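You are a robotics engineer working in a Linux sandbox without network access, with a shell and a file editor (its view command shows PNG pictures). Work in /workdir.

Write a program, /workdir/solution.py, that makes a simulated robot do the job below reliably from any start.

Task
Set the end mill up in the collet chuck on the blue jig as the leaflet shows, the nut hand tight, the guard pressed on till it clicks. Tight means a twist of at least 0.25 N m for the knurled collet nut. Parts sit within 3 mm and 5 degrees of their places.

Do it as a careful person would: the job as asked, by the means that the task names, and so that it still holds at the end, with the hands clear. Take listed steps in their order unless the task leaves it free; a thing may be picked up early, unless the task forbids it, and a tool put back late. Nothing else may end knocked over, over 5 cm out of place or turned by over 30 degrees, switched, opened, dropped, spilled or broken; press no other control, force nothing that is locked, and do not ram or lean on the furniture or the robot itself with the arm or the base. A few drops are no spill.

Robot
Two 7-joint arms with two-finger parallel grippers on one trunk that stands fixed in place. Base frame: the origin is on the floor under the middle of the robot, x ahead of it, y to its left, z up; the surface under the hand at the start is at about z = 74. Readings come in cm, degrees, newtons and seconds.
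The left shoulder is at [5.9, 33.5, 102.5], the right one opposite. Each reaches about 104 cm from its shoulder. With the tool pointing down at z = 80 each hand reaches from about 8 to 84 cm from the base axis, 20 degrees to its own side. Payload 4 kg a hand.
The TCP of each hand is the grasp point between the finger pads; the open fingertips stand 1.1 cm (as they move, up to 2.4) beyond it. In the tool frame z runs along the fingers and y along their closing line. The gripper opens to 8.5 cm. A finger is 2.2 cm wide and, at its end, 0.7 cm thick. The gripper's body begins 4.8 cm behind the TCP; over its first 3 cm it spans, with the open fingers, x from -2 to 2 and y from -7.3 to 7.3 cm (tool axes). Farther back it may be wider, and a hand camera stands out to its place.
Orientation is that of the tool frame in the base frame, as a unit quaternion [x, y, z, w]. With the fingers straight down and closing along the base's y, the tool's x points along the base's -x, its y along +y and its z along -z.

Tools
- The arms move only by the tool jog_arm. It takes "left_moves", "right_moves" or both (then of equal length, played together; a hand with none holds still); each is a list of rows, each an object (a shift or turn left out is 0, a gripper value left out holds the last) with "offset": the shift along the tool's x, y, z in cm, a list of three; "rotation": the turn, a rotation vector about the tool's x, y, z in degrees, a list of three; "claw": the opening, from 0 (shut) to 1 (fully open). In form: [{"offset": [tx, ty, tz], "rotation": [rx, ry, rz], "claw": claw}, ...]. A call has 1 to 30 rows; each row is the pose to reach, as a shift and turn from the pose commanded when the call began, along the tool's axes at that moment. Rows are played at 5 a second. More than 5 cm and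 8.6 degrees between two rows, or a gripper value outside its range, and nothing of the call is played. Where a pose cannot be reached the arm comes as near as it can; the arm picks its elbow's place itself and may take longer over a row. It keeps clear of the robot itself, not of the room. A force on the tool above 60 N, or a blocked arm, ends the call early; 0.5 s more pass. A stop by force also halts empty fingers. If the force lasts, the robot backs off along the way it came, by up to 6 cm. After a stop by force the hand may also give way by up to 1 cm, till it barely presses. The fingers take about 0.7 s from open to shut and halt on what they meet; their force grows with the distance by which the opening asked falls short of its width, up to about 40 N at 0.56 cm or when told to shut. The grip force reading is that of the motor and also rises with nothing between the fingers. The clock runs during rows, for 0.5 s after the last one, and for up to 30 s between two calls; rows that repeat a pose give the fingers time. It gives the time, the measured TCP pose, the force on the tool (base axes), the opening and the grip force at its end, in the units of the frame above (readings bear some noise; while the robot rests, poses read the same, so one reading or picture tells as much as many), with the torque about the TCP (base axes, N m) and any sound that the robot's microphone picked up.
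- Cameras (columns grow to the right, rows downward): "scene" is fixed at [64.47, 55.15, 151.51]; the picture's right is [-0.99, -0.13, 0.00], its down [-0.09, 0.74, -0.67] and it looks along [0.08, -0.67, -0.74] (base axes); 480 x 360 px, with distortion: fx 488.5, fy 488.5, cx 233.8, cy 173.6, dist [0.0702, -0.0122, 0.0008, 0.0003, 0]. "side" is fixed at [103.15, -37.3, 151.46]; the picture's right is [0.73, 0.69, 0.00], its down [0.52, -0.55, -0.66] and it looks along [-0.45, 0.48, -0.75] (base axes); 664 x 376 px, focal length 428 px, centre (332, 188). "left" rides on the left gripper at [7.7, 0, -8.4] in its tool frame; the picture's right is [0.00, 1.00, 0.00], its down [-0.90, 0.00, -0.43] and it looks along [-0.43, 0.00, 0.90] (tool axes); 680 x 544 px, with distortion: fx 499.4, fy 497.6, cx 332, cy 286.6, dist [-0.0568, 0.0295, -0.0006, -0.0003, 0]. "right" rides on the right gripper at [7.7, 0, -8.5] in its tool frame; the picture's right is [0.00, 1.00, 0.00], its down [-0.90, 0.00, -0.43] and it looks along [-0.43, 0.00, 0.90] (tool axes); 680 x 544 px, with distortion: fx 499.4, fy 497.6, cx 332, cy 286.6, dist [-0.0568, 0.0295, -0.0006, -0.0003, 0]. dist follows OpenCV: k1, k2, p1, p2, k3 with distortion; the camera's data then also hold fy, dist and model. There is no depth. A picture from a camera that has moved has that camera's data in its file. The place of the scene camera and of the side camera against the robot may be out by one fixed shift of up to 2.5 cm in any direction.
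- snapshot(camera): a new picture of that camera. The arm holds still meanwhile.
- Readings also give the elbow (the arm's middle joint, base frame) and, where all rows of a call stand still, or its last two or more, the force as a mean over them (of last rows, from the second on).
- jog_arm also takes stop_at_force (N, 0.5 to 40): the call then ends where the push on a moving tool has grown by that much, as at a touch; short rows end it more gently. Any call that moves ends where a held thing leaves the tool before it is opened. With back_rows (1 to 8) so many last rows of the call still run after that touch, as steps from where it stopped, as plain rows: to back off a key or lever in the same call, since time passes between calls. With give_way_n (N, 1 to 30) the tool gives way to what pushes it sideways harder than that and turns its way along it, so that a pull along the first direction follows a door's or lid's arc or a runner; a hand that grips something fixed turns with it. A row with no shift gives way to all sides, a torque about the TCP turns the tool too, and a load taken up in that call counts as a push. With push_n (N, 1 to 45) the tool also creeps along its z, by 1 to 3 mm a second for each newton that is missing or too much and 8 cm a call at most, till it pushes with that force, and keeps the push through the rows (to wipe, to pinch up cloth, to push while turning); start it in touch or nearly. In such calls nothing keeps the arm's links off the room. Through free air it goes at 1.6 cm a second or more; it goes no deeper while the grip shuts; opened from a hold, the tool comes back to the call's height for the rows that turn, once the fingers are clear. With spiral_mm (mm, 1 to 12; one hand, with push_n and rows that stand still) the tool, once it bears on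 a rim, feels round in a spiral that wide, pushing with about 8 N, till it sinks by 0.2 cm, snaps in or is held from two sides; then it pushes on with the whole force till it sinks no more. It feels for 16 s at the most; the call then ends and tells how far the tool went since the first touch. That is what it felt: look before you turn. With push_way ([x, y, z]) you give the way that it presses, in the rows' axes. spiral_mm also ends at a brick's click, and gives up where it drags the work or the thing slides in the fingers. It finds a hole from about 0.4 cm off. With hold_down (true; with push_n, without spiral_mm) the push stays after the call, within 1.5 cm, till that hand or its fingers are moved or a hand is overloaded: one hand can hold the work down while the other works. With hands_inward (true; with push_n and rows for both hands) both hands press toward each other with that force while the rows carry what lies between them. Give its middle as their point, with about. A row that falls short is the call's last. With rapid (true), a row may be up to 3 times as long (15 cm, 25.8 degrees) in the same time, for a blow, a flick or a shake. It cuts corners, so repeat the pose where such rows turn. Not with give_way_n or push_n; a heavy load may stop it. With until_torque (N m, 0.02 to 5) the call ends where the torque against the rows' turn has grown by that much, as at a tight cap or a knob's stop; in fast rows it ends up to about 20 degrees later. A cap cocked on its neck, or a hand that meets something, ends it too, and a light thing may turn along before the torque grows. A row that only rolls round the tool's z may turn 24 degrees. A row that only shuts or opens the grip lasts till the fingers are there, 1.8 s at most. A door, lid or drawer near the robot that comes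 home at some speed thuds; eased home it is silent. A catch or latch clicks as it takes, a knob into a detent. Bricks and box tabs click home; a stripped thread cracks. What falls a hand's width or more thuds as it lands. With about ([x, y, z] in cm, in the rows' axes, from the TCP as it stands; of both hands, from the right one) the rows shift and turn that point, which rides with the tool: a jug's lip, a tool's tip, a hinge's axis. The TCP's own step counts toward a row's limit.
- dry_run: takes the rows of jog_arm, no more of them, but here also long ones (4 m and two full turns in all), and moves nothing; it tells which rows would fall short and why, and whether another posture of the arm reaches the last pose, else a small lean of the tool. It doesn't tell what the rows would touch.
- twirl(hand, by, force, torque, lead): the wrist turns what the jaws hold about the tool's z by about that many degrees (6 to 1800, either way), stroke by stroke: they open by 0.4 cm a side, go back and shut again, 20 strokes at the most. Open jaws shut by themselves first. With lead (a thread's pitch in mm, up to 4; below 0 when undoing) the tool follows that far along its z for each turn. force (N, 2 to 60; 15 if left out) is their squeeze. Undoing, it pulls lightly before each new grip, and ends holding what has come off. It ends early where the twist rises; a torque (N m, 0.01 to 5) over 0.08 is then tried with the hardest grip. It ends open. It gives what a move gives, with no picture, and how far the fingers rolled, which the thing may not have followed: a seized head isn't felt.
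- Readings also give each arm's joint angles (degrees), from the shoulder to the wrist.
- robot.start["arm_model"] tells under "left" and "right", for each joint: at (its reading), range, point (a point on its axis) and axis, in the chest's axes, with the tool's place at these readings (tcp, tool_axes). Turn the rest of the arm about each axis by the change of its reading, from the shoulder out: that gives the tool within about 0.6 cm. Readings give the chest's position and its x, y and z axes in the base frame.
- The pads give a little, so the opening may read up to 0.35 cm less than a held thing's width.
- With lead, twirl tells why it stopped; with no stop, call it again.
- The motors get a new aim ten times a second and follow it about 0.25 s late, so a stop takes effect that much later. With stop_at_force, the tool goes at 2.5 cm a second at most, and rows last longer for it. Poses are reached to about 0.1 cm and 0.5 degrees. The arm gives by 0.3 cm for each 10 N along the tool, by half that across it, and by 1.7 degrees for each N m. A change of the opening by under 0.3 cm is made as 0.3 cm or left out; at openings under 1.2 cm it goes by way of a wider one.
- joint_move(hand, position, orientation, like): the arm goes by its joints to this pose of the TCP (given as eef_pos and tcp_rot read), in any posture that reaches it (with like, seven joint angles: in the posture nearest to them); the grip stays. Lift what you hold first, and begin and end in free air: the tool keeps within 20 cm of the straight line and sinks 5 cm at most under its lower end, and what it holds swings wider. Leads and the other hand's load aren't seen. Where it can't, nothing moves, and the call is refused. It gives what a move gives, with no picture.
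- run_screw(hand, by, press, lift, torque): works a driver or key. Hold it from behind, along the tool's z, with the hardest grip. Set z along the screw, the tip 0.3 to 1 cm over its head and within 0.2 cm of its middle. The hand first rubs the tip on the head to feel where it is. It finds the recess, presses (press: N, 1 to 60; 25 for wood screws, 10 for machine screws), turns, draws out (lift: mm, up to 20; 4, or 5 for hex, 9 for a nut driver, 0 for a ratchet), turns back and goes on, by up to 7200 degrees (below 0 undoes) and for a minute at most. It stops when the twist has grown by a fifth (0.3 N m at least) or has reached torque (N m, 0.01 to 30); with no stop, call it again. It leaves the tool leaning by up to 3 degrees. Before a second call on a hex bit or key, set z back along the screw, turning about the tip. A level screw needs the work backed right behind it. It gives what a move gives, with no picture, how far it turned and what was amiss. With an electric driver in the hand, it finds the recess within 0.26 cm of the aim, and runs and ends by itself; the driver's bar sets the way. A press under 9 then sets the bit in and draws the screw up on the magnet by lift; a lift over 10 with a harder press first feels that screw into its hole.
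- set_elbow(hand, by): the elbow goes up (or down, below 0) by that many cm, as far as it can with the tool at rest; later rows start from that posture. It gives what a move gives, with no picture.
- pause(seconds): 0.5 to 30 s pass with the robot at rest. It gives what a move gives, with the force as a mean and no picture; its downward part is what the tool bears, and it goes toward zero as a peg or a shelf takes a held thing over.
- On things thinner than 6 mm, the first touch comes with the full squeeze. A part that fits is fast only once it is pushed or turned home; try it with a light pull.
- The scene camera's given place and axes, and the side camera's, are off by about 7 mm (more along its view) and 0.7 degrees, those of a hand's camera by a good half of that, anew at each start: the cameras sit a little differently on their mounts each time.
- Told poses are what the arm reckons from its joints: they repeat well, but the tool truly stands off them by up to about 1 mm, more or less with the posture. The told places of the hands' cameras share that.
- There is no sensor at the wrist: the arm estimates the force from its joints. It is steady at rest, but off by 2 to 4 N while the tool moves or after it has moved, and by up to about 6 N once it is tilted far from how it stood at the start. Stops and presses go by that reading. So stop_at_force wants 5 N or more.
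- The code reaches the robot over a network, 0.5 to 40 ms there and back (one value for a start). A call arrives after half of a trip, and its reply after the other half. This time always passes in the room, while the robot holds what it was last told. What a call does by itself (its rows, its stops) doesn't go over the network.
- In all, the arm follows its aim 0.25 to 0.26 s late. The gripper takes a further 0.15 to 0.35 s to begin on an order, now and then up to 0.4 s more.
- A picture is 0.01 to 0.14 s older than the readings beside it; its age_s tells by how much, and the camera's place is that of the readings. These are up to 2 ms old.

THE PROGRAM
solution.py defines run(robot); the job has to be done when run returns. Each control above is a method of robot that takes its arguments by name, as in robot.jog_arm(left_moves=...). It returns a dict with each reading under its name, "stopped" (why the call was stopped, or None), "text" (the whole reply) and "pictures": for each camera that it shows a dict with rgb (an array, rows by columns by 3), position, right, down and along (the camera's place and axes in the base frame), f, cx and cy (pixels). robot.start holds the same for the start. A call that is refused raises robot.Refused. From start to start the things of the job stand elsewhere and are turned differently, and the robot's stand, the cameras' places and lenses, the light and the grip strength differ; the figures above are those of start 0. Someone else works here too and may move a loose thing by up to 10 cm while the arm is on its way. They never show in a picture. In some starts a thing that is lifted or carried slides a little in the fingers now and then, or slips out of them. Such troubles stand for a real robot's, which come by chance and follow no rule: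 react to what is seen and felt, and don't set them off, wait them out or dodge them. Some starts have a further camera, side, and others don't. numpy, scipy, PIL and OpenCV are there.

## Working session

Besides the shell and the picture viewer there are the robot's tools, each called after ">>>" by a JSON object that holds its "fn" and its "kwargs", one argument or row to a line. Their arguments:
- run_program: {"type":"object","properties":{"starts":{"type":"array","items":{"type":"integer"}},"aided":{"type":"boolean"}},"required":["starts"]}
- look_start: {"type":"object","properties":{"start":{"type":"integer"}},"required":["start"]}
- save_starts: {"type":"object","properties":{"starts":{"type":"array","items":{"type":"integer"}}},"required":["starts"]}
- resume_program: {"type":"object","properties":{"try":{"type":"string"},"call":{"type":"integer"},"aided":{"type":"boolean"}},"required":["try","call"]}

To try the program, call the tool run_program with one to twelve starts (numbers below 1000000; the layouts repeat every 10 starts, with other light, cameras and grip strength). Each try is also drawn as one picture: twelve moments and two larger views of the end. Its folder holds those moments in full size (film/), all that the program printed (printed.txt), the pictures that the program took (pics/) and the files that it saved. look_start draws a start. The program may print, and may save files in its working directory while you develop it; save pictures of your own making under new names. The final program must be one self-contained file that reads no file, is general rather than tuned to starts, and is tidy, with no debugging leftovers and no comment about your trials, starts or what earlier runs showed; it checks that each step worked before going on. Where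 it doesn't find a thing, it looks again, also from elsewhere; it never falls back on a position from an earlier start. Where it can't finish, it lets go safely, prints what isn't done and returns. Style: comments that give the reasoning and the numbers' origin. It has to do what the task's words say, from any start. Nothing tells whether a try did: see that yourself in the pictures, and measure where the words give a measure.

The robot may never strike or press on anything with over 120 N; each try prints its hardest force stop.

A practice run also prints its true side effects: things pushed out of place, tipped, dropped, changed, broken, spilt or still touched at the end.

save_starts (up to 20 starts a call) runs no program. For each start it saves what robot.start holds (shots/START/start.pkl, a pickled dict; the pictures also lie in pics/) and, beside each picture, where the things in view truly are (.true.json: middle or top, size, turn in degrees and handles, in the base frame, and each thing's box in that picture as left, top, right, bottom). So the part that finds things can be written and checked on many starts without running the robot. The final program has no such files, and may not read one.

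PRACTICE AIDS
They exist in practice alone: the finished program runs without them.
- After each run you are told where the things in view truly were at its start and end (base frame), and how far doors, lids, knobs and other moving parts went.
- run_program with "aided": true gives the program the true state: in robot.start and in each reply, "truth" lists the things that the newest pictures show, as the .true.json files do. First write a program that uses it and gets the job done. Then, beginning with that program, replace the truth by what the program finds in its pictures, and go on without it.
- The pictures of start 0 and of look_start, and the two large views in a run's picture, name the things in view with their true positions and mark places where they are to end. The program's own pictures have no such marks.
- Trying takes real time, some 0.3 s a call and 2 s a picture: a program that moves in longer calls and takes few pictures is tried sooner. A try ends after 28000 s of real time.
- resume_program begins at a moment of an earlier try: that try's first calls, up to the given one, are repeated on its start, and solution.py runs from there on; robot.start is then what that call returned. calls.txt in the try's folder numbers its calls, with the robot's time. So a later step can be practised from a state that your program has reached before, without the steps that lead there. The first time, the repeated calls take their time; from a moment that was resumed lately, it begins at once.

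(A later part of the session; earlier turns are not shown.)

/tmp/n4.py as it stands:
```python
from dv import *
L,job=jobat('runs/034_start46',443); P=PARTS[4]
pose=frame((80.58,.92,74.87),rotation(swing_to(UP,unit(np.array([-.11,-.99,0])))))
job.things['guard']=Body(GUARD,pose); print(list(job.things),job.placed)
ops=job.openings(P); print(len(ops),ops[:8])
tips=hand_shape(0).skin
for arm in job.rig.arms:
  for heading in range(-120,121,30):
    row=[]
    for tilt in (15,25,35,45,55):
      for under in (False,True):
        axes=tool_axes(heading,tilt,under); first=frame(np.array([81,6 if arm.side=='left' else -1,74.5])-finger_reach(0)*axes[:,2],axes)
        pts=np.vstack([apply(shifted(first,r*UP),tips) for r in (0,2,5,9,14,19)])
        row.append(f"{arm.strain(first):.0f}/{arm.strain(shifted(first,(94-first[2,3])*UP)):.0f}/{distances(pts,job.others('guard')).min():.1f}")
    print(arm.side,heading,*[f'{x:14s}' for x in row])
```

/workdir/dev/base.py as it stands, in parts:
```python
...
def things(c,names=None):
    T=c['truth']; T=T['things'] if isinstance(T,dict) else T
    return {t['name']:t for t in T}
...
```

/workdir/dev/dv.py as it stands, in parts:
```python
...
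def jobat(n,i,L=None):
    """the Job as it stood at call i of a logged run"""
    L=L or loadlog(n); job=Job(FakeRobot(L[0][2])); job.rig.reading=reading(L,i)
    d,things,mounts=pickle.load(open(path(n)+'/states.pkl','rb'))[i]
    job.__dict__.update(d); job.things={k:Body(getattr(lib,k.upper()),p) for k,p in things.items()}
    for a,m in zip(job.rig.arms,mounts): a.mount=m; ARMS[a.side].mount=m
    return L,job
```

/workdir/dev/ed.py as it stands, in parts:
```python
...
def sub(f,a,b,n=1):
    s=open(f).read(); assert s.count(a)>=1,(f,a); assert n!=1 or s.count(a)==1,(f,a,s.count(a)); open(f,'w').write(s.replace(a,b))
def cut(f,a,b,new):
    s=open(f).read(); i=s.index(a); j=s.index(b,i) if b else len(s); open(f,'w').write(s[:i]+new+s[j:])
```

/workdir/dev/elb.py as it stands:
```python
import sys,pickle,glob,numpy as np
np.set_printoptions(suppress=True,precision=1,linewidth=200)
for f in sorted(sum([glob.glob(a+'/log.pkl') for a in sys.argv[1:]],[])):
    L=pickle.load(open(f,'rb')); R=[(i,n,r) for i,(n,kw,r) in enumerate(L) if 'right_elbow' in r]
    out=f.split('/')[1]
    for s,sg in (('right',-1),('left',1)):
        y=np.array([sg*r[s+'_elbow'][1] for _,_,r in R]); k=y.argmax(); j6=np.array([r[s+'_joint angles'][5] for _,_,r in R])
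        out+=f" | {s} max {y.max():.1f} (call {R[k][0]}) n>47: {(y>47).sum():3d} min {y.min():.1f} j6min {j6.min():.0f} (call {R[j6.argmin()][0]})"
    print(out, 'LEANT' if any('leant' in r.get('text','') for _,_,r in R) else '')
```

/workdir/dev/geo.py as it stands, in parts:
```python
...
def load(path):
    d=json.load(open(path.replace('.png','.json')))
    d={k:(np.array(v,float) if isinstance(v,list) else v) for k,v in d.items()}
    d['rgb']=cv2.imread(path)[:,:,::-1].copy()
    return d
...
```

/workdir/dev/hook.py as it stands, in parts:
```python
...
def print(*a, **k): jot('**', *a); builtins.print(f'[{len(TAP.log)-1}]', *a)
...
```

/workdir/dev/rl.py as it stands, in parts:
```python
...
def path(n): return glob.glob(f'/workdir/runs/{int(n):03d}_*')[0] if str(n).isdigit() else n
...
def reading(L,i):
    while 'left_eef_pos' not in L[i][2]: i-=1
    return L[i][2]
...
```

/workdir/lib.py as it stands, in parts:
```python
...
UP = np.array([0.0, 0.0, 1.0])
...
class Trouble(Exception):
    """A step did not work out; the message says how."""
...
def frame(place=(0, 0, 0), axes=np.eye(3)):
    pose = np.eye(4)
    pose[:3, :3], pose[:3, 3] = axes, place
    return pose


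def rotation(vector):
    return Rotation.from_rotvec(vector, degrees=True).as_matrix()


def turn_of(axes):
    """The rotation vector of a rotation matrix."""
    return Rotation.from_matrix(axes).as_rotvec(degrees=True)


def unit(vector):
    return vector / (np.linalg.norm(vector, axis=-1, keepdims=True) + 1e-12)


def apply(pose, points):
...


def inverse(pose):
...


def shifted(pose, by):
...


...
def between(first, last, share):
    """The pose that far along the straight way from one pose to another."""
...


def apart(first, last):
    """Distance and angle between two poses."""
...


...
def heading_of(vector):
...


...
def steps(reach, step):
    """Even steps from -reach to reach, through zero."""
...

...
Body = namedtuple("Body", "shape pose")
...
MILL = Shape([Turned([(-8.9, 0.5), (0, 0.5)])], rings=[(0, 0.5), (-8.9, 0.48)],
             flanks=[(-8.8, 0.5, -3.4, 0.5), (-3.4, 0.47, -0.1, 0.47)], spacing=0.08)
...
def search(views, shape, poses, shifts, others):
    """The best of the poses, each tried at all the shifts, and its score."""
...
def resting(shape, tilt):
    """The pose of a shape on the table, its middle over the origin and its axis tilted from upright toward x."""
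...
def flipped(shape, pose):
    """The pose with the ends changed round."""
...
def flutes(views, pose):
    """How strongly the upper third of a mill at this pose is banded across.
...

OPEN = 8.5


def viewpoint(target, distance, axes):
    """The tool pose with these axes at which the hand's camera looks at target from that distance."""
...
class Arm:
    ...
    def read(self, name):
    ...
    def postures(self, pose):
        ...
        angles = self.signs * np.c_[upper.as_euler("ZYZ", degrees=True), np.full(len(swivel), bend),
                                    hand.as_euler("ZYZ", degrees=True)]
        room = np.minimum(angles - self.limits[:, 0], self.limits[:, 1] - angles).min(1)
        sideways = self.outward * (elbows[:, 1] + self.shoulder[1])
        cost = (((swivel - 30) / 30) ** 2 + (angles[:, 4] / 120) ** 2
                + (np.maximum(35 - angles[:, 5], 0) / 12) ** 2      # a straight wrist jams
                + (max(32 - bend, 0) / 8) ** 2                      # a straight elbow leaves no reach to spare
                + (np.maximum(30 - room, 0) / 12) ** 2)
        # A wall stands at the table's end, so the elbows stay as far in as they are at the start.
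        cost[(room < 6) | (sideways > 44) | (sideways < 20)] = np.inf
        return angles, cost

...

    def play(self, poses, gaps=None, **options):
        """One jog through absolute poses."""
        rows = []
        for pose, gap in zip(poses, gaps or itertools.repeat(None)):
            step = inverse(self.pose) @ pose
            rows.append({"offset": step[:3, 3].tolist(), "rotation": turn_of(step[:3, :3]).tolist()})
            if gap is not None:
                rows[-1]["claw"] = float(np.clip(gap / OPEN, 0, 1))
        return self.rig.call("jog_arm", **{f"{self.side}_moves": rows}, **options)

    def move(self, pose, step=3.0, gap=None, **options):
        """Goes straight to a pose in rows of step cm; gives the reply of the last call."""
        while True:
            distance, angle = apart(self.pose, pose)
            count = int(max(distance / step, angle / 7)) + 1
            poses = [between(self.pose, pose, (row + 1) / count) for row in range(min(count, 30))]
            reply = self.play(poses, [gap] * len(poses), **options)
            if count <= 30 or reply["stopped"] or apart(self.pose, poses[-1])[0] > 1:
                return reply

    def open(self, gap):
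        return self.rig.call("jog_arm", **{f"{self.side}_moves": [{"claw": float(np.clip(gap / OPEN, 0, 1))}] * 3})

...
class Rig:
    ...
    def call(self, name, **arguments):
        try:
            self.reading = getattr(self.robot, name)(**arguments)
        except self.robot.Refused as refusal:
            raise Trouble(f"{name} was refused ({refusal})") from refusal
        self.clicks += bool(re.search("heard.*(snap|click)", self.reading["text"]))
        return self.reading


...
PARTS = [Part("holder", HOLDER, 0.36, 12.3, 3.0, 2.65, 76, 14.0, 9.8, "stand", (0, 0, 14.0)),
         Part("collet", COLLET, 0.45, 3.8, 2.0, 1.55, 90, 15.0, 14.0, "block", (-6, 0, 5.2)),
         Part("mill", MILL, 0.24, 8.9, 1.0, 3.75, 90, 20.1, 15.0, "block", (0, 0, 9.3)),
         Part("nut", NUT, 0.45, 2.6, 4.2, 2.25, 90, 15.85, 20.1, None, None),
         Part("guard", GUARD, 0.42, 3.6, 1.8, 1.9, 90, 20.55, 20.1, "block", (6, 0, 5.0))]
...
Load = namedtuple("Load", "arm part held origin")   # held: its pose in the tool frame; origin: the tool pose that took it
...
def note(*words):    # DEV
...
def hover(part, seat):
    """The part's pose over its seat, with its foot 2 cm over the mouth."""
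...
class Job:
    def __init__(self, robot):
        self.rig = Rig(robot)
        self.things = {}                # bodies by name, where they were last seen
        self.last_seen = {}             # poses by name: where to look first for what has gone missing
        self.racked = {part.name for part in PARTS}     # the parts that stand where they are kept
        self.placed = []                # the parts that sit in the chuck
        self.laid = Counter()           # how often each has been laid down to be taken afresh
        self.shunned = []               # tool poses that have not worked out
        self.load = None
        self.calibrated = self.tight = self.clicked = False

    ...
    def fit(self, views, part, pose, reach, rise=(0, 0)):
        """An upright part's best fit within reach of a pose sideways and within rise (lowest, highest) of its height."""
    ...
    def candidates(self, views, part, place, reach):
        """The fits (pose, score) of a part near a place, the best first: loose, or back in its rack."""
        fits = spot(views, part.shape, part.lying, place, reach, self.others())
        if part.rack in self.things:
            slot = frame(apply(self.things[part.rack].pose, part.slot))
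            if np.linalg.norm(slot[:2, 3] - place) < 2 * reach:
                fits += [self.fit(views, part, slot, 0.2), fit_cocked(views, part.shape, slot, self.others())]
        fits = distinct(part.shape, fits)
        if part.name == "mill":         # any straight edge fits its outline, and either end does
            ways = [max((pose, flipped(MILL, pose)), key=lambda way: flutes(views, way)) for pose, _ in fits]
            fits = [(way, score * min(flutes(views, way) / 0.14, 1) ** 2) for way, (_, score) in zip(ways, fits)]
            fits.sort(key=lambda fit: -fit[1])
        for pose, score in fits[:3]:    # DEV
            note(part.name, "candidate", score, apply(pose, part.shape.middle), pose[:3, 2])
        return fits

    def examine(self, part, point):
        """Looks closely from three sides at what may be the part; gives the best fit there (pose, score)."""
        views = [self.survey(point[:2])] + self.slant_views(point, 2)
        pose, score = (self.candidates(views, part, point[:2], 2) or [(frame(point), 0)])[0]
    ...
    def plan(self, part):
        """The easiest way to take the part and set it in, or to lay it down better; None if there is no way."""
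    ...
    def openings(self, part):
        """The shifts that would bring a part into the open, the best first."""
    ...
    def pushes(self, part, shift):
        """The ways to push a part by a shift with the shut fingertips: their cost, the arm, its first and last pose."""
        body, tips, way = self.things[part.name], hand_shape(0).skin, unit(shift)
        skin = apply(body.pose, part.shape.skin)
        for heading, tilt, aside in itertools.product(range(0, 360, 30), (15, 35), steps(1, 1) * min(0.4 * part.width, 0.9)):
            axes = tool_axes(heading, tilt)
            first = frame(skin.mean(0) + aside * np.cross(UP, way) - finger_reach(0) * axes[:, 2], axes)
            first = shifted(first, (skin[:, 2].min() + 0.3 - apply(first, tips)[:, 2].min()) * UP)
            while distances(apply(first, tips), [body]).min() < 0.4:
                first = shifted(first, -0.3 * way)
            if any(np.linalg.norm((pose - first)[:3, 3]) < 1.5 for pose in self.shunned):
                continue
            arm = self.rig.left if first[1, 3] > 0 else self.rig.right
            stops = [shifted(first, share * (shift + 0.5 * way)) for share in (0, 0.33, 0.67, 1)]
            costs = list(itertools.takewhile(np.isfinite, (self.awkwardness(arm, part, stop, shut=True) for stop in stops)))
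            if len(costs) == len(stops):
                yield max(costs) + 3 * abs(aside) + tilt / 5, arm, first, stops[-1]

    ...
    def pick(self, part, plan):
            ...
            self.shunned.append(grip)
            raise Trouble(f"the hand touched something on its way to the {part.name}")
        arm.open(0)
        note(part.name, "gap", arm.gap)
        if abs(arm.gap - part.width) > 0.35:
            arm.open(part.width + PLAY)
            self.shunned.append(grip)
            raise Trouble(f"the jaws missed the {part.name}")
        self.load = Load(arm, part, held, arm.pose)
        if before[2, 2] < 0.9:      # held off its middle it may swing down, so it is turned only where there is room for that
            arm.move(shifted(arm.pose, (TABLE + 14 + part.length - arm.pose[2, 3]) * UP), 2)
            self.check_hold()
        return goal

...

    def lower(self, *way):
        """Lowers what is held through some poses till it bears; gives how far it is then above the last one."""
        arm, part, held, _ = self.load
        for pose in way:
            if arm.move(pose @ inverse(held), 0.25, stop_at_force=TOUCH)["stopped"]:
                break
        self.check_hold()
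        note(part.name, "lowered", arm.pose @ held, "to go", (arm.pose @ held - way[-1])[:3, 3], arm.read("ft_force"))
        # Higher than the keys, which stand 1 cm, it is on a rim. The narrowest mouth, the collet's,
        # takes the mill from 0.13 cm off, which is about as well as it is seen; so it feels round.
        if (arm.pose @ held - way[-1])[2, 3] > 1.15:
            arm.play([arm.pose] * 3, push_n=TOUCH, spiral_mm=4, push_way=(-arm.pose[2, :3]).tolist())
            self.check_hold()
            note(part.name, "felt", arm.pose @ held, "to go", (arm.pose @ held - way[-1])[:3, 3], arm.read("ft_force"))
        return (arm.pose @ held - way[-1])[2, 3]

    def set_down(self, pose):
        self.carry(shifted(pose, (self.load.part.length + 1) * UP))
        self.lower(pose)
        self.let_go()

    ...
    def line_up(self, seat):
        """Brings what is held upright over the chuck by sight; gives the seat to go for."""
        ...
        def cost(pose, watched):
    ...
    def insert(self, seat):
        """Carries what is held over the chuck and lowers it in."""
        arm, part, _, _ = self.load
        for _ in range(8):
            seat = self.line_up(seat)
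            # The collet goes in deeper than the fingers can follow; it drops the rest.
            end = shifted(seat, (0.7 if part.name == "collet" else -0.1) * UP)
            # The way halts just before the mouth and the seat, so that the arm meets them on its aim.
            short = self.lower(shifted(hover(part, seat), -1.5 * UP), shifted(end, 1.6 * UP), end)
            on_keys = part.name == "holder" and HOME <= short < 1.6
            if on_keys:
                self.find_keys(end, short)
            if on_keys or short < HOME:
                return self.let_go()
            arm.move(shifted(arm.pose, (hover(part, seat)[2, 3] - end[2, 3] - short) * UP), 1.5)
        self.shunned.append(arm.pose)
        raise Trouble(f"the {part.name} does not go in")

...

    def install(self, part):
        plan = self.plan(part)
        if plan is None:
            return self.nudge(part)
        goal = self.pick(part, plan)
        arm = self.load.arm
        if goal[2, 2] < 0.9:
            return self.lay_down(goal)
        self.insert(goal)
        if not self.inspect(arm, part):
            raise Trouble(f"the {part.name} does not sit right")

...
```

```bash
cd /workdir && cat > /tmp/e1.py <<'EOF'
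import pickle,sys
L=pickle.load(open(sys.argv[1]+'/log.pkl','rb'))
for i in range(int(sys.argv[2]),int(sys.argv[3])):
    n,kw,r=L[i]
    s=sys.argv[4] if len(sys.argv)>4 else 'right'
    rows=kw.get(s+'_moves')
    print(i,n,len(rows) if rows else {k:v for k,v in kw.items() if k in('hand','camera')},r.get(s+'_eef_pos'),r.get(s+'_tcp_rot'),r.get(s+'_elbow'),r.get(s+'_joint angles'),r.get('stopped'))
EOF
python3 /tmp/e1.py runs/034_start44 205 224; python3 dev/elb.py 'runs/03[124]*'; grep -n "set_elbow" -r dev/*.py runs/*/calls.txt | head
```

```text
205 joint_move {'hand': 'right'} [69.56, -20.51, 101.89] [0.799, 0.461, 0.333, -0.194] [29.79, -42.9, 135.7] [-21.3, 38.1, -24.8, 78.5, -34.0, 49.4, 82.9] None
206 jog_arm 3 [69.54, -20.49, 95.3] [0.799, 0.461, 0.334, -0.194] [32.18, -44.58, 133.3] [-22.7, 43.2, -27.0, 83.6, -35.5, 41.3, 89.6] None
207 snapshot {'camera': 'right'} None None None None None
208 jog_arm 3 [69.56, -20.53, 95.36] [0.8, 0.462, 0.332, -0.191] [32.09, -44.39, 133.49] [-22.4, 43.0, -26.6, 83.6, -35.2, 41.4, 89.3] None
209 jog_arm 1 [69.49, -20.6, 95.43] [0.806, 0.449, 0.336, -0.189] [31.69, -44.4, 133.79] [-22.7, 42.4, -26.9, 85.0, -36.3, 39.5, 88.9] None
210 jog_arm 8 [69.46, -20.71, 87.55] [0.804, 0.452, 0.335, -0.191] [35.1, -46.79, 129.51] [-24.2, 50.4, -29.3, 88.3, -38.5, 31.5, 97.9] None
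211 snapshot {'camera': 'right'} None None None None None
212 jog_arm 1 [69.41, -20.53, 86.56] [0.807, 0.45, 0.334, -0.186] [35.51, -46.8, 129.1] [-24.0, 51.1, -29.6, 89.1, -38.8, 29.4, 98.6] None
213 jog_arm 9 [69.56, -20.59, 83.36] [0.806, 0.448, 0.337, -0.189] [36.88, -48.21, 126.7] [-25.1, 55.4, -31.4, 89.3, -39.0, 26.3, 101.8] None
214 jog_arm 3 [69.54, -20.57, 83.35] [0.806, 0.449, 0.336, -0.189] [36.88, -48.21, 126.7] [-25.1, 55.4, -31.4, 89.3, -39.0, 26.3, 101.7] None
215 jog_arm 7 [69.45, -20.57, 96.91] [0.807, 0.449, 0.336, -0.188] [31.1, -43.7, 134.52] [-21.7, 40.8, -25.4, 84.1, -36.7, 41.6, 87.8] None
216 jog_arm 2 [69.42, -20.65, 101.31] [0.806, 0.449, 0.336, -0.189] [29.52, -42.7, 136.02] [-21.1, 37.5, -24.2, 80.6, -35.1, 47.0, 83.0] None
217 joint_move {'hand': 'right'} [52.83, -15.9, 101.33] [-0.463, 0.8, 0.191, 0.331] [17.47, -39.3, 142.49] [-26.1, 18.5, -29.2, 112.2, -51.2, 38.4, -82.1] None
218 jog_arm 6 [52.65, -15.76, 86.32] [-0.462, 0.8, 0.191, 0.332] [29.71, -52.1, 131.51] [-37.4, 47.1, -50.8, 122.2, -78.0, 5.4, -38.4] None
219 jog_arm 30 [52.9, -14.91, 86.5] [-0.487, 0.787, 0.17, 0.339] [30.21, -54.11, 129.69] [-39.6, 50.4, -57.4, 122.4, -77.5, -1.9, -34.8] stopped in row 5 (right hand): the arm was blocked (upper arm on something outside); the commanded pose is now the measured one
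220 jog_arm 3 [52.35, -16.11, 85.35] [-0.487, 0.797, 0.156, 0.322] [30.31, -53.11, 130.3] [-38.2, 49.3, -55.9, 123.0, -78.1, -3.5, -35.3] stopped in row 1 (right hand): the arm was blocked (upper arm on something outside); the commanded pose is now the measured one
221 jog_arm 3 [52.51, -15.69, 85.79] [-0.491, 0.792, 0.155, 0.328] [30.3, -53.61, 130.0] [-38.8, 49.9, -57.4, 122.9, -77.0, -4.5, -35.6] None
222 jog_arm 4 [52.57, -16.16, 96.1] [-0.488, 0.794, 0.157, 0.327] [20.19, -39.61, 141.5] [-22.7, 22.2, -27.6, 117.4, -57.1, 29.2, -69.8] None
223 joint_move {'hand': 'right'} [51.68, -16.43, 99.88] [0.967, 0.082, 0.239, -0.022] [17.9, -38.4, 142.5] [-20.5, 18.8, -56.5, 109.8, 41.7, 39.4, -49.3] None
032_start34 | right max 44.9 (call 224) n>47:   0 min 13.7 j6min 27 (call 128) | left max 43.9 (call 40) n>47:   0 min 25.0 j6min 30 (call 67) 
032_start35 | right max 51.3 (call 0) n>47:   2 min 13.8 j6min 0 (call 253) | left max 43.4 (call 20) n>47:   0 min 24.9 j6min 29 (call 42) 
032_start36 | right max 47.1 (call 0) n>47:   2 min 13.5 j6min 24 (call 118) | left max 43.3 (call 20) n>47:   0 min 24.7 j6min 29 (call 43) 
032_start37 | right max 52.5 (call 0) n>47:   3 min 13.9 j6min 29 (call 35) | left max 43.2 (call 22) n>47:   0 min 25.2 j6min 30 (call 20) 
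032_start38 | right max 44.5 (call 251) n>47:   0 min 13.6 j6min 29 (call 33) | left max 43.3 (call 25) n>47:   0 min 24.8 j6min 30 (call 18) 
032_start39 | right max 51.3 (call 0) n>47:   2 min 13.5 j6min 29 (call 33) | left max 43.3 (call 20) n>47:   0 min 24.7 j6min 29 (call 18) 
032_start40 | right max 47.2 (call 0) n>47:   2 min 13.5 j6min 27 (call 35) | left max 43.1 (call 20) n>47:   0 min 24.7 j6min 30 (call 72) 
032_start41 | right max 52.6 (call 288) n>47:   5 min 13.6 j6min 11 (call 182) | left max 44.4 (call 44) n>47:   0 min 25.1 j6min 30 (call 20) 
032_start42 | right max 44.7 (call 223) n>47:   0 min 13.6 j6min 29 (call 33) | left max 43.4 (call 253) n>47:   0 min 25.1 j6min 30 (call 62) 
032_start43 | right max 45.4 (call 228) n>47:   0 min 13.6 j6min 20 (call 132) | left max 43.7 (call 71) n>47:   0 min 25.2 j6min 30 (call 72) 
032_start44 | right max 48.3 (call 0) n>47:   2 min 13.9 j6min 30 (call 33) | left max 43.8 (call 42) n>47:   0 min 24.8 j6min 29 (call 18) 
032_start45 | right max 52.5 (call 0) n>47:   2 min 13.8 j6min 27 (call 176) | left max 43.4 (call 21) n>47:   0 min 24.6 j6min 29 (call 19) 
034_start41 | right max 47.0 (call 196) n>47:   1 min 13.8 j6min 14 (call 327) | left max 44.4 (call 45) n>47:   0 min 25.1 j6min 29 (call 91) 
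034_start44 | right max 54.1 (call 219) n>47:   8 min 13.4 j6min -4 (call 221) | left max 44.0 (call 76) n>47:   0 min 25.0 j6min 30 (call 18) LEANT
034_start46 | right max 48.9 (call 0) n>47:   4 min 13.8 j6min 10 (call 321) | left max 44.6 (call 634) n>47:   0 min 25.2 j6min 28 (call 60) 
034_start47 | right max 51.9 (call 0) n>47:   5 min 22.1 j6min 26 (call 204) | left max 44.4 (call 688) n>47:   0 min 22.5 j6min 29 (call 710) 
034_start48 | right max 51.1 (call 0) n>47:   5 min 12.7 j6min 14 (call 286) | left max 44.2 (call 67) n>47:   0 min 21.9 j6min 26 (call 77) 
dev/e4.py:9:    print(robot.set_elbow(hand='right',by=3)['text'][-400:])
runs/014_start0/calls.txt:8:8 25.9 s set_elbow
```

```bash
cd /workdir && cat dev/kin.py; cat dev/dv.py; cat dev/ed.py; cat build.sh; cat dev/found.py; cat /tmp/f8.py
```

```text
import numpy as np, pickle
from scipy.spatial.transform import Rotation as Rot
from scipy.optimize import least_squares
from base import ori
S=pickle.load(open('/workdir/shots/0/start.pkl','rb')); CH=np.array(S['chest position'])
def fk(side,q):
    m=S['arm_model'][side]; P=np.array(m['point']); A=np.array(m['axis']); A=A/np.linalg.norm(A,axis=1)[:,None]
    R=np.eye(3); t=np.zeros(3); pts=[]; ax=[]
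    for i in range(7):
        pts.append(R@P[i]+t+CH); ax.append(R@A[i])
        Ri=Rot.from_rotvec(A[i]*np.radians(q[i]-m['at'][i])).as_matrix()
        t=R@(P[i]-Ri@P[i])+t; R=R@Ri
    return R@np.array(m['tcp'])+t+CH, Rot.from_matrix(R@np.array(m['tool_axes']).T), np.array(pts), np.array(ax)
def jac(side,q):
    p,R,P,A=fk(side,q); return np.vstack([np.cross(A,p-P).T/100,A.T]),p,R,P
def track(side,q,p1,R1,n=40):
    q=np.array(q,float); p0,R0,_,_=fk(side,q); rv=(R1*R0.inv()).as_rotvec(); Q=[]
    for k in range(1,n+1):
        pt=p0+(np.array(p1)-p0)*k/n; Rt=Rot.from_rotvec(rv*k/n)*R0
        for it in range(4):
            J,p,R,_=jac(side,q); e=np.r_[(pt-p)/100,(Rt*R.inv()).as_rotvec()]
            q=q+np.degrees(J.T@np.linalg.solve(J@J.T+1e-5*np.eye(6),e))
        Q.append(q)
    return np.array(Q)
def ik(side,p,R,like,w=0.003):
    def f(q):
        pp,RR,_,_=fk(side,q); return np.r_[pp-p,(RR*R.inv()).as_rotvec(degrees=True),w*(q-like)]
    return least_squares(f,np.array(like,float)).x
"""offline views + overlays"""
from rl import *
from lib import *
import lib,time
class FA:
    def __init__(s,side): s.side=side; s.mount=np.eye(4)
ARMS={'left':FA('left'),'right':FA('right')}
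def hands(r): return [Body(hand_shape(round(r[s+'_finger_gap'],2)),frame(r[s+'_eef_pos'],Rotation.from_quat(r[s+'_tcp_rot']).as_matrix())) for s in('left','right')]
def mk(L,i):
    side=L[i][1]['camera']; v=View(pic(L,i),side,hands(reading(L,i))[::1 if side=='left' else -1]); v.pose=v.told@ARMS[v.side].mount; v.i=i; return v
def overlay(v,bodies,others=(),size=None,sc=3,mid=None,text=''):
    P=[v.outline(b,[o for o in list(others)+list(bodies) if o is not b]) for b in bodies]
    px=np.concatenate([v.project(p[0]) for p in P]); nm=np.concatenate([p[1] for p in P]); ag=v.agreement(px,nm)
    if mid is None: mid=(px.real.min()+px.real.max())/2+1j*(px.imag.min()+px.imag.max())/2 if len(px) else 340+270j
    if size is None: size=max(np.ptp(px.real),np.ptp(px.imag))+30 if len(px) else 400; sc=480/size
    W=int(size*sc); M=np.array([[sc,0,W/2-sc*mid.real],[0,sc,W/2-sc*mid.imag]])
    im=cv2.warpAffine(v.rgb,M,(W,W),flags=cv2.INTER_CUBIC); im=np.clip(255*(np.maximum(im,0)/255)**.75,0,255).astype(np.uint8)
    for p,a in zip(px,ag):
        q=M@[p.real,p.imag,1]; cv2.circle(im,(int(q[0]*16),int(q[1]*16)),16,(0,255,0) if a>.4 else (255,0,0),-1,cv2.LINE_AA,4)
    if getattr(v,'pose')[2,1]>0.3: im=im[::-1,::-1].copy()
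    cv2.putText(im,f"{getattr(v,'i','')} {text}",(3,14),0,0.5,(255,255,0),1); return im
def showmount():
    for a in ARMS.values(): print(a.side,a.mount[:3,3],turn_of(a.mount[:3,:3]))

def cal(L,idx):
    for a in ARMS.values(): a.mount=np.eye(4)
    V=[mk(L,i) for i in idx]; jig,m=calibrate(V,frame((73.3,2.2,74)))
    for k in m: ARMS[k].mount=m[k]
    print('jig',jig[:3,3],heading_of(jig[:3,0]),np.array([scores([v],Body(JIG,jig),[])[0] for v in V]),np.array([scores([v],Body(v.hands[0].shape,shifted(v.hands[0].pose,v.pose[:3,3]-(v.told@m[v.side])[:3,3])),[])[0] for v in V])); showmount(); return jig
def calc(n,idx=None):
    import os
    L=loadlog(n); f=f'/tmp/cal{n}.pkl'
    if idx is not None or not os.path.exists(f):
        jig=cal(L,idx); pickle.dump((jig,{k:a.mount for k,a in ARMS.items()}),open(f,'wb'))
    jig,m=pickle.load(open(f,'rb'))
    for k in m: ARMS[k].mount=m[k]
    return L,jig
class FakeRobot:
    class Refused(Exception): pass
    def __init__(s,start): s.start=start
def jobat(n,i,L=None):
    """the Job as it stood at call i of a logged run"""
    L=L or loadlog(n); job=Job(FakeRobot(L[0][2])); job.rig.reading=reading(L,i)
    d,things,mounts=pickle.load(open(path(n)+'/states.pkl','rb'))[i]
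    job.__dict__.update(d); job.things={k:Body(getattr(lib,k.upper()),p) for k,p in things.items()}
    for a,m in zip(job.rig.arms,mounts): a.mount=m; ARMS[a.side].mount=m
    return L,job
T,V,A,J,H,S=['/workdir/src/'+f for f in ('30_things.py','40_vision.py','50_arm.py','60_job.py','10_head.py','20_shapes.py')]
def sub(f,a,b,n=1):
    s=open(f).read(); assert s.count(a)>=1,(f,a); assert n!=1 or s.count(a)==1,(f,a,s.count(a)); open(f,'w').write(s.replace(a,b))
def cut(f,a,b,new):
    s=open(f).read(); i=s.index(a); j=s.index(b,i) if b else len(s); open(f,'w').write(s[:i]+new+s[j:])
#!/bin/bash
# ./build.sh            final program;  ./build.sh dev [experiment.py]   with logging hook
cd /workdir
cat src/*.py > lib.py
if [ "$1" = dev ]; then cat lib.py $2 dev/hook.py > solution.py; else grep -v -E '^ *note\(|# DEV$' lib.py > solution.py; fi
python3 -m py_compile solution.py && wc -l solution.py
import re,glob,numpy as np,collections
def vec(s): return np.array(s.replace(',',' ').split(),float)
D=collections.defaultdict(list)
for f in sorted(glob.glob('runs/0[234]*/notes.txt')):
    for l in open(f):
        m=re.search(r'\] (\w+) found (\S+) .*\[([^\[]*)\] (True|False) +T \[(.*?)\]',l)
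        if m: D[m[1],'found',np.linalg.norm(vec(m[3])-vec(m[5]))<1.5].append(float(m[2]))
        m=re.search(r'\] (\w+) candidate (\S+) \[(.*?)\].*T \[(.*?)\]',l)
        if m and f>'runs/029':
            d=np.linalg.norm(vec(m[3])-vec(m[4]))
            if d<1 or d>4: D[m[1],'cand',d<1].append(float(m[2]))
        m=re.search(r'\] (\w+) (inspected|held|measured) (\S+) .*T \[(.*?)\]',l)
        if m: D[m[1],m[2],True].append(float(m[3]))
for k in sorted(D):
    v=np.sort(D[k]); print(k,len(v),v[:14] if k[2] else v[::-1][:14],np.median(v))
import re,glob,numpy as np
def vec(s): return np.array(s.replace(',',' ').split(),float)
for f in sorted(glob.glob('runs/0[234]*/notes.txt')):
    for l in open(f):
        m=re.search(r'\[(\d+) .*\] (mill|guard) found (\S+) .*\[([^\[]*)\] (True|False) +T \[(.*?)\] \S+ (\d+)',l)
        if m and (np.linalg.norm(vec(m[4])-vec(m[6]))>1.5 or float(m[3])<.5): print(f[5:16],m[1],m[2],m[3],vec(m[4]),vec(m[6]),m[7])
        m=re.search(r'\[(\d+) .*\] (mill) candidate (\S+) \[(.*?)\] \[(.*?)\].*T \[(.*?)\] \S+ (\d+)',l)
        if m and f>'runs/029':
            d=np.linalg.norm(vec(m[4])-vec(m[6]))
            if d>4 and float(m[3])>.43 or d<1 and float(m[3])<.47: print('   cand',f[5:16],m[1],m[3],vec(m[4]),vec(m[5]),vec(m[6]),m[7])
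```

```bash
cd /workdir && cp -r src kept/src_before_c10 && python3 - <<'EOF'
import sys; sys.path.insert(0,'dev')
from ed import *
cut(A,'    def move(self, pose, step=3.0','    def open(self, gap)','''    def leeway(self):
        """How much farther out the elbow may go; where that is little, it is first drawn in."""
        if self.outward * self.read("elbow")[1] > ELBOW_OUT + 1:
            with contextlib.suppress(Trouble):
                self.rig.call("set_elbow", hand=self.side, by=3)
        return max(WALL - self.outward * self.read("elbow")[1], 3)

    def move(self, pose, step=3.0, **options):
        """Goes straight to a pose in rows of step cm; gives the reply of the last call."""
        while True:
            leeway = self.leeway()
            distance, angle = apart(self.pose, pose)
            count = int(max(distance / step, angle / 7)) + 1
            # In a jog the elbow may drift by as much as the wrist goes, so a long way is taken in stretches.
            rows = min(count, 30, int(np.ceil(count * leeway / (distance + self.hand * np.radians(angle) + 0.01))))
            poses = [between(self.pose, pose, (row + 1) / count) for row in range(rows)]
            reply = self.play(poses, **options)
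            if rows == count or reply["stopped"] or apart(self.pose, poses[-1])[0] > 1:
                return reply

''')
cut(A,'    def play(self, poses, gaps=None','    def leeway','''    def play(self, poses, **options):
        """One jog through absolute poses."""
        rows = [{"offset": step[:3, 3].tolist(), "rotation": turn_of(step[:3, :3]).tolist()}
                for step in inverse(self.pose) @ np.array(poses)]
        return self.rig.call("jog_arm", **{f"{self.side}_moves": rows}, **options)

''')
sub(A,'OPEN = 8.5\n','''OPEN = 8.5
WALL = 50                       # an elbow that is 52 cm out to the side meets the wall at the table's end
ELBOW_OUT = 44                  # so postures keep it within this
''')
sub(A,'''        # A wall stands at the table's end, so the elbows stay as far in as they are at the start.
        cost[(room < 6) | (sideways > 44) | (sideways < 20)] = np.inf''','''        cost[(room < 6) | (sideways > ELBOW_OUT) | (sideways < 20)] = np.inf''')
sub(A,'''        return self.reading
''','''        if "outside" in (self.reading["stopped"] or ""):
            raise Trouble("an arm has met something in the room")
        return self.reading
''')
EOF
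grep -n "gap=\|gaps" src/*.py; sed -n 1,12p runs/014_start0/calls.txt; cat dev/e4.py | head -20; grep -n -A12 -i "elbow" runs/014_start0/printed.txt | head -40
```

```text
1 10.3 s joint_move
2 19.8 s joint_move
3 19.8 s dry_run
4 19.9 s dry_run
5 21.4 s joint_move
6 23.3 s joint_move
7 24.2 s joint_move
8 25.9 s set_elbow
9 28.6 s joint_move
def run(robot):
    L=Arm(robot,'left'); R=Arm(robot,'right')
    L.jm([62,20,104],ori(-10,30)); R.jm([62,-20,104],ori(10,30)); R.show('',1); L.show('',1)
    print(robot.dry_run(right_moves=[{'offset':[0,-10,0],'rotation':[0,0,30]},{'offset':[30,-10,30],'rotation':[0,0,30]}]))
    print(robot.dry_run(right_moves=[{'offset':[0,-10,0],'rotation':[0,0,30]}]))
    R.jm([68,-15,98],ori(10,30)); R.show('',1)
    R.jm([72,2,98],ori(30,30)); R.show('',1)
    R.jm([72,2,99],ori(30,30)); R.show('',1)
    print(robot.set_elbow(hand='right',by=3)['text'][-400:])
    R.jm([62,-20,104],ori(10,30))
    L.jm(*view([62,-8,108],40,-85,108),like=[-30,50,-45,110,60,40,-45]); L.show('obs',1)
    for h,t,g in [(0,30,8.5),(0,30,3),(90,5,8.5),(90,5,3)]:
        R.go([66,-8,100] if h==0 else [60,-8,100],ori(h,t)); R.claw(g); R.show('',1); c=L.snap(tag=str((h,t,g))); c.update(op=R.p.copy(),oq=R.R.as_quat())
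    pickle.dump(LOG,open('log.pkl','wb'))
16:right_elbow: [34.0, -23.91, 132.6]
17-chest position: [0.01, 0.01, 102.48]
18-chest axes: [[1.0, 0.0, 0.0], [0.0, 1.0, 0.0], [0.0, 0.0, 1.0]]
19-Traceback (most recent call last):
20-  File "<frozen runpy>", line 203, in _run_module_as_main
21-  File "<frozen runpy>", line 88, in _run_code
24-  File "solution.py", line 86, in run
25-    L.jm(*view([62,-8,108],40,-85,108),like=[-30,50,-45,110,60,40,-45]); L.show('obs',1)
26-    ~~~~^^^^^^^^^^^^^^^^^^^^^^^^^^^^^^^^^^^^^^^^^^^^^^^^^^^^^^^^^^^^^^^
27-  File "solution.py", line 50, in jm
28-    rep=s.r.joint_move(hand=s.side,position=list(map(float,p)),orientation=R.as_quat().tolist(),like=list(like)); s.sync(rep)
```

```bash
cd /workdir && python3 - <<'EOF'
import sys; sys.path.insert(0,'dev')
from ed import *
sub(A,'''            if rows == count or reply["stopped"] or apart(self.pose, poses[-1])[0] > 1:
''','''            distance, angle = apart(self.pose, poses[-1])
            if rows == count or reply["stopped"] or distance > 1 or angle > 3:
''')
# 2, 5
sub(J,'''        if part.name == "mill":         # any straight edge fits its outline, and either end does
            ways = [max((pose, flipped(MILL, pose)), key=lambda way: flutes(views, way)) for pose, _ in fits]
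            fits = [(way, score * min(flutes(views, way) / 0.14, 1) ** 2) for way, (_, score) in zip(ways, fits)]
            fits.sort(key=lambda fit: -fit[1])
''','''        if part.name == "mill":
            # Any straight edge fits half its outline, and either end fits alike: its flutes tell,
            # unless it stands, which it does on its shank.
            ways = [max((pose, flipped(MILL, pose)), key=lambda way: flutes(views, way) + (way[2, 2] > 0.75))
                    for pose, _ in fits]
            fits = [(way, 0.6 * score * min(flutes(views, way) / 0.14, 1) ** 2) for way, (_, score) in zip(ways, fits)]
        # What the hand has gone for in vain may only look like the part.
        fits = [(pose, score * 0.85 ** sum(np.linalg.norm(apply(pose, part.shape.middle) - at) < 2 for at in self.futile))
                for pose, score in fits]
        fits.sort(key=lambda fit: -fit[1])
''')
sub(J,'''        self.load = None
        self.calibrated''','''        self.futile = []                # the places at which a part has been sought since one was last held
        self.load = None
        self.calibrated''')
sub(J,'''        self.load = Load(arm, part, held, arm.pose)
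''','''        self.load, self.futile = Load(arm, part, held, arm.pose), []
''')
sub(J,'''    def install(self, part):
        plan''','''    def install(self, part):
        self.futile.append(apply(self.things[part.name].pose, part.shape.middle))
        plan''')
# 3
sub(J,'''    def lower(self, *way):''','''    def lower(self, *way, feel=False):''')
sub(J,'''        arm, part, held, _ = self.load
        for pose in way:''','''        arm, held = self.load.arm, self.load.held
        for pose in way:''')
sub(J,'note(part.name, "lowered"','note(self.load.part.name, "lowered"')
sub(J,'note(part.name, "felt"','note(self.load.part.name, "felt"')
sub(J,'''        # Higher than the keys, which stand 1 cm, it is on a rim. The narrowest mouth, the collet's,
        # takes the mill from 0.13 cm off, which is about as well as it is seen; so it feels round.
        if (arm.pose @ held - way[-1])[2, 3] > 1.15:''','''        if feel and (arm.pose @ held - way[-1])[2, 3] > 1.15:       # higher than the keys stand: it is on a rim''')
sub(J,'''        self.lower(pose)
''','''        self.lower(pose, feel=pose[2, 2] > 0.9)
''')
sub(J,'''        for _ in range(8):
            seat = self.line_up(seat)''','''        for misses in range(8):
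            seat = self.line_up(seat)''')
sub(J,'''            short = self.lower(shifted(hover(part, seat), -1.5 * UP), shifted(end, 1.6 * UP), end)
''','''            # The narrowest mouth, the collet's, takes the mill from 0.13 cm off, which is about as well
            # as it is seen. Feeling round may wring a part from the fingers, so looking again comes first.
            short = self.lower(shifted(hover(part, seat), -1.5 * UP), shifted(end, 1.6 * UP), end, feel=misses > 1)
''')
# 4
sub(J,'itertools.product(range(0, 360, 30), (15, 35), steps(1, 1)','itertools.product(range(-150, 151, 15), (15, 35, 55), steps(1, 1)')
EOF
./build.sh; python3 dev/lint.py
cat > /tmp/n5.py <<'EOF'
from dv import *
import lib
def place(P,c,ax):
    ax=unit(np.array(ax,float)); return frame((c[0],c[1],0),rotation(heading_of(ax)*UP))@resting(P.shape,P.lying)
L,job=jobat('runs/034_start46',443); job.shunned=[]
print({k:b.pose[:3,3] for k,b in job.things.items()})
for k,c,ax in ((4,(80.8,2.7),(-.11,-.99,0)),(4,(79,1),(1,.2,0)),(1,(81.5,0),(.5,.9,0)),(2,(80,2),(0.1,1,0)),(3,(81,2),(0.1,1,0))):
    P=PARTS[k]; old=job.things.pop(P.name,None); job.things[P.name]=Body(P.shape,place(P,c,ax)); print(P.name,c)
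    t=time.time(); p=job.plan(P); print('plan t',round(time.time()-t,1), p and p.cost)
    if p is None:
        t=time.time(); kk=0
        for n,sh in enumerate(job.openings(P)):
            R=sorted(job.pushes(P,sh),key=lambda p:p[0])
            for c,a,f,l in R[:2]: print('  ',n,round(time.time()-t),round(c,1),a.side,f[:3,3],f[:3,2],(l-f)[:3,3],apply(f,(0,0,2.5)))
            kk+=bool(R)
            if kk>0: break
        else: print('none',round(time.time()-t))
    del job.things[P.name]
    if old: job.things[P.name]=old
EOF
timeout 560 ./py /tmp/n5.py
```

```text
1638 solution.py
unused def run
long 1319 132
1639 lines
{'jig': array([72.99,  2.06, 73.89]), 'stand': array([59.44,  9.61, 74.02]), 'block': array([ 72.01, -25.7 ,  73.91]), 'holder': array([73.03,  2.11, 87.98]), 'collet': array([72.99,  2.  , 88.98]), 'mill': array([73.12,  2.  , 94.11]), 'nut': array([72.98,  2.01, 89.37])}
guard (80.8, 2.7)
plan t 0.4 None
none 156
guard (79, 1)
plan t 1.2 None
none 100
collet (81.5, 0)
plan t 1.2 None
   5 9 19.1 right [80.7  -5.07 76.41] [ 0.21  0.79 -0.57] [1.2  3.29 0.  ] [81.23 -3.09 74.97]
   5 9 19.8 right [79.94 -4.8  76.41] [ 0.21  0.79 -0.57] [1.2  3.29 0.  ] [80.47 -2.82 74.97]
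mill (80, 2)
plan t 0.1 None
   56 97 33.1 right [78.98 -5.07 76.41] [ 0.21  0.79 -0.57] [0.61 3.45 0.  ] [79.51 -3.09 74.97]
nut (81, 2)
plan t 0.7 None
none 167
```

```bash
cd /workdir && timeout 500 ./py /tmp/n4.py; cat > /tmp/sl.py <<'EOF'
import re,glob
for f in sorted(glob.glob('runs/0[23]*/notes.txt')):
    t=open(f).read()
    if 'DROPPED' in t or 'BIAS' in t: continue
    for l in t.split('\n'):
        m=re.search(r'\[(\d+) .*\] (\w+) (slipped) @(\[.*?\])',l)
        if m: print(f[5:16],m[1],m[2],m[4],end=' ')
        m=re.search(r'\[(\d+) .*\] (\w+) found (\S+) .*T (\[.*?\]) \S+ (\d+)',l)
        if m: print('-> ',m[2],m[3],m[4],m[5])
EOF
python3 /tmp/sl.py
```

```text
['jig', 'stand', 'block', 'holder', 'collet', 'mill', 'nut', 'guard'] ['holder', 'collet', 'mill', 'nut']
97 [array([-4.1 , 11.28,  0.  ]), array([-2.74,  7.52,  0.  ]), array([ -2.08, -11.82,   0.  ]), array([-1.39,  7.88,  0.  ]), array([-2.08, 11.82,  0.  ]), array([0., 8., 0.]), array([ -0., -12.,   0.]), array([ 0., 12.,  0.])]
left -120 inf/inf/0.8    inf/inf/2.0    inf/inf/2.1    inf/inf/2.2    inf/inf/2.3    inf/inf/2.3    inf/inf/2.4    inf/inf/2.4    inf/inf/2.5    inf/inf/2.5   
left -90 inf/inf/0.6    inf/inf/0.6    inf/inf/1.6    inf/inf/1.6    inf/inf/2.1    inf/inf/2.1    inf/inf/2.1    inf/inf/2.1    inf/inf/1.9    inf/inf/1.9   
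left -60 inf/inf/-0.7   inf/inf/-0.7   0/2/-0.7       0/2/-0.7       0/0/-0.6       0/0/-0.6       0/0/-0.0       0/0/-0.0       0/0/0.5        0/0/0.5       
left -30 0/inf/-0.9     5/inf/-0.9     0/0/-0.9       3/4/-0.9       1/0/-0.9       1/2/-0.9       2/1/-0.8       2/1/-0.8       3/2/-0.9       3/2/-0.9      
left 0 1/inf/-0.6     1/inf/-0.6     0/0/-1.0       0/0/-1.0       0/0/-1.2       0/0/-1.2       1/0/-1.2       1/0/-1.2       1/1/-1.2       1/1/-1.2      
left 30 inf/inf/-0.9   inf/inf/-0.9   3/inf/-1.1     3/inf/-0.8     1/inf/-1.1     1/inf/-1.1     2/1/-1.1       2/1/-1.1       3/2/-1.2       3/2/-1.2      
left 60 inf/inf/-0.7   inf/inf/-0.7   inf/inf/-1.0   inf/inf/-1.0   inf/inf/-1.2   inf/inf/-1.2   inf/inf/-1.2   inf/inf/-1.2   inf/inf/-0.9   inf/inf/-0.9  
left 90 inf/inf/-0.8   inf/inf/-0.8   inf/inf/-0.8   inf/inf/-0.8   inf/inf/-0.8   inf/inf/-0.8   inf/inf/-0.8   inf/inf/-0.8   inf/inf/-0.8   inf/inf/-0.8  
left 120 inf/inf/-0.7   inf/inf/-0.7   inf/inf/-0.5   inf/inf/-0.5   inf/inf/0.1    inf/inf/0.1    inf/inf/0.9    inf/inf/0.9    inf/inf/1.5    inf/inf/1.5   
right -120 inf/inf/-0.7   inf/inf/-0.7   inf/inf/-0.4   inf/inf/-0.4   inf/inf/0.4    inf/inf/0.4    inf/inf/1.3    inf/inf/1.3    inf/inf/1.5    inf/inf/1.5   
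right -90 inf/inf/-0.8   inf/inf/-0.8   inf/inf/-0.8   inf/inf/-0.8   inf/inf/-0.8   inf/inf/-0.8   inf/inf/-0.7   inf/inf/-0.7   inf/inf/-0.7   inf/inf/-0.7  
right -60 inf/inf/-0.8   inf/inf/-0.8   inf/inf/-0.8   inf/inf/-0.8   inf/inf/-1.0   inf/inf/-1.0   inf/inf/-0.9   inf/inf/-0.9   inf/inf/-1.1   inf/inf/-1.1  
right -30 inf/inf/-0.8   inf/inf/-0.9   inf/inf/-1.0   inf/inf/-1.0   inf/inf/-1.2   inf/inf/-1.0   inf/inf/-1.1   inf/inf/-1.1   inf/inf/-1.1   inf/inf/-1.1  
right 0 inf/inf/-0.8   inf/inf/-0.7   0/2/-1.0       0/2/-1.0       0/0/-1.0       0/0/-1.0       1/0/-1.2       1/0/-1.2       1/1/-1.1       1/1/-1.1      
right 30 inf/inf/-0.9   inf/inf/-0.9   0/0/-1.2       3/inf/-1.2     1/0/-1.2       1/2/-1.2       2/1/-1.2       2/1/-1.2       2/2/-1.2       2/2/-1.2      
right 60 inf/inf/-0.7   inf/inf/-0.7   0/inf/-0.7     0/inf/-0.7     0/0/-0.7       0/0/-0.7       0/0/-0.7       0/0/-0.7       1/0/-0.2       1/0/-0.3      
right 90 inf/inf/-0.2   inf/inf/-0.2   inf/inf/0.8    inf/inf/0.8    inf/inf/1.8    inf/inf/1.8    inf/inf/1.5    inf/inf/1.5    inf/inf/1.2    inf/inf/1.2   
right 120 inf/inf/1.1    inf/inf/1.9    inf/inf/1.9    inf/inf/2.3    inf/inf/2.4    inf/inf/2.4    inf/inf/2.4    inf/inf/2.4    inf/inf/2.5    inf/inf/2.5   
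->  holder 0.77 [61.9, 11.6, 81.8] 0
023_start2/ 103 holder [61.55 12.01 97.89] ->  holder 0.78 [61.8, 11.6, 81.8] 0
023_start2/ 154 holder [72.78  2.   97.54] 023_start3/ 128 nut [64.67 -8.43 98.11] ->  nut 0.81 [71.7, -10.9, 75.3] 0
->  collet 0.76 [70.7, -13.5, 77.3] 0
->  collet 0.76 [70.6, -13.4, 77.3] 0
023_start6/ 79 collet [ 71.28 -19.66  91.02] ->  collet 0.67 [71.7, -20.9, 77.5] 73
026_start11 130 nut [57.22 -5.14 90.6 ] ->  nut 0.87 [58.8, -2.3, 75.3] 0
026_start20 78 collet [70.39 -3.94 98.5 ] ->  collet 0.56 [68.5, -7.4, 75.0] 90
->  collet 0.59 [70.9, -6.9, 75.0] 90
->  collet 0.64 [55.1, -18.1, 75.0] 90
027_start20 140 nut [59.14 -6.49 96.68] ->  nut 0.86 [64.8, 4.1, 75.3] 0
->  mill 0.65 [85.6, -24.0, 74.5] 90
->  mill 0.31 [79.9, -33.7, 74.5] 90
->  mill 0.60 [73.7, -33.2, 74.5] 90
->  mill 0.64 [74.8, -33.9, 74.5] 90
->  mill 0.64 [70.1, -37.3, 74.5] 90
030_start23 132 mill [ 70.62 -35.49  93.45] ->  mill 0.40 [64.0, -33.5, 74.5] 90
032_start35 225 guard [ 72.75   1.38 100.72] ->  guard 0.69 [80.1, -9.4, 74.9] 90
->  guard 0.65 [73.5, -13.9, 74.9] 90
->  guard 0.71 [67.7, -10.0, 74.9] 90
->  mill 0.73 [82.2, -19.6, 74.5] 90
->  mill 0.73 [76.6, -18.5, 74.5] 90
->  mill 0.66 [74.2, -10.9, 74.5] 90
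->  mill 0.68 [71.2, -11.8, 74.5] 90
->  mill 0.62 [73.3, -11.2, 74.5] 90
->  mill 0.65 [55.0, -17.9, 74.5] 90
```

```bash
cd /workdir && python3 - <<'EOF'
import sys; sys.path.insert(0,'dev')
from ed import *
sub(J,'''        for heading, tilt, aside in itertools.product(range(-150, 151, 15), (15, 35, 55), steps(1, 1) * min(0.4 * part.width, 0.9)):
''','''        asides = steps(1, 1) * min(0.4 * part.width, 0.9)
        for heading, tilt, aside in itertools.product(steps(150, 15), (15, 35, 53), asides):
''')
EOF
./build.sh; python3 dev/lint.py
./build.sh dev
```

```text
1639 solution.py
unused def run
1640 lines
1728 solution.py
```

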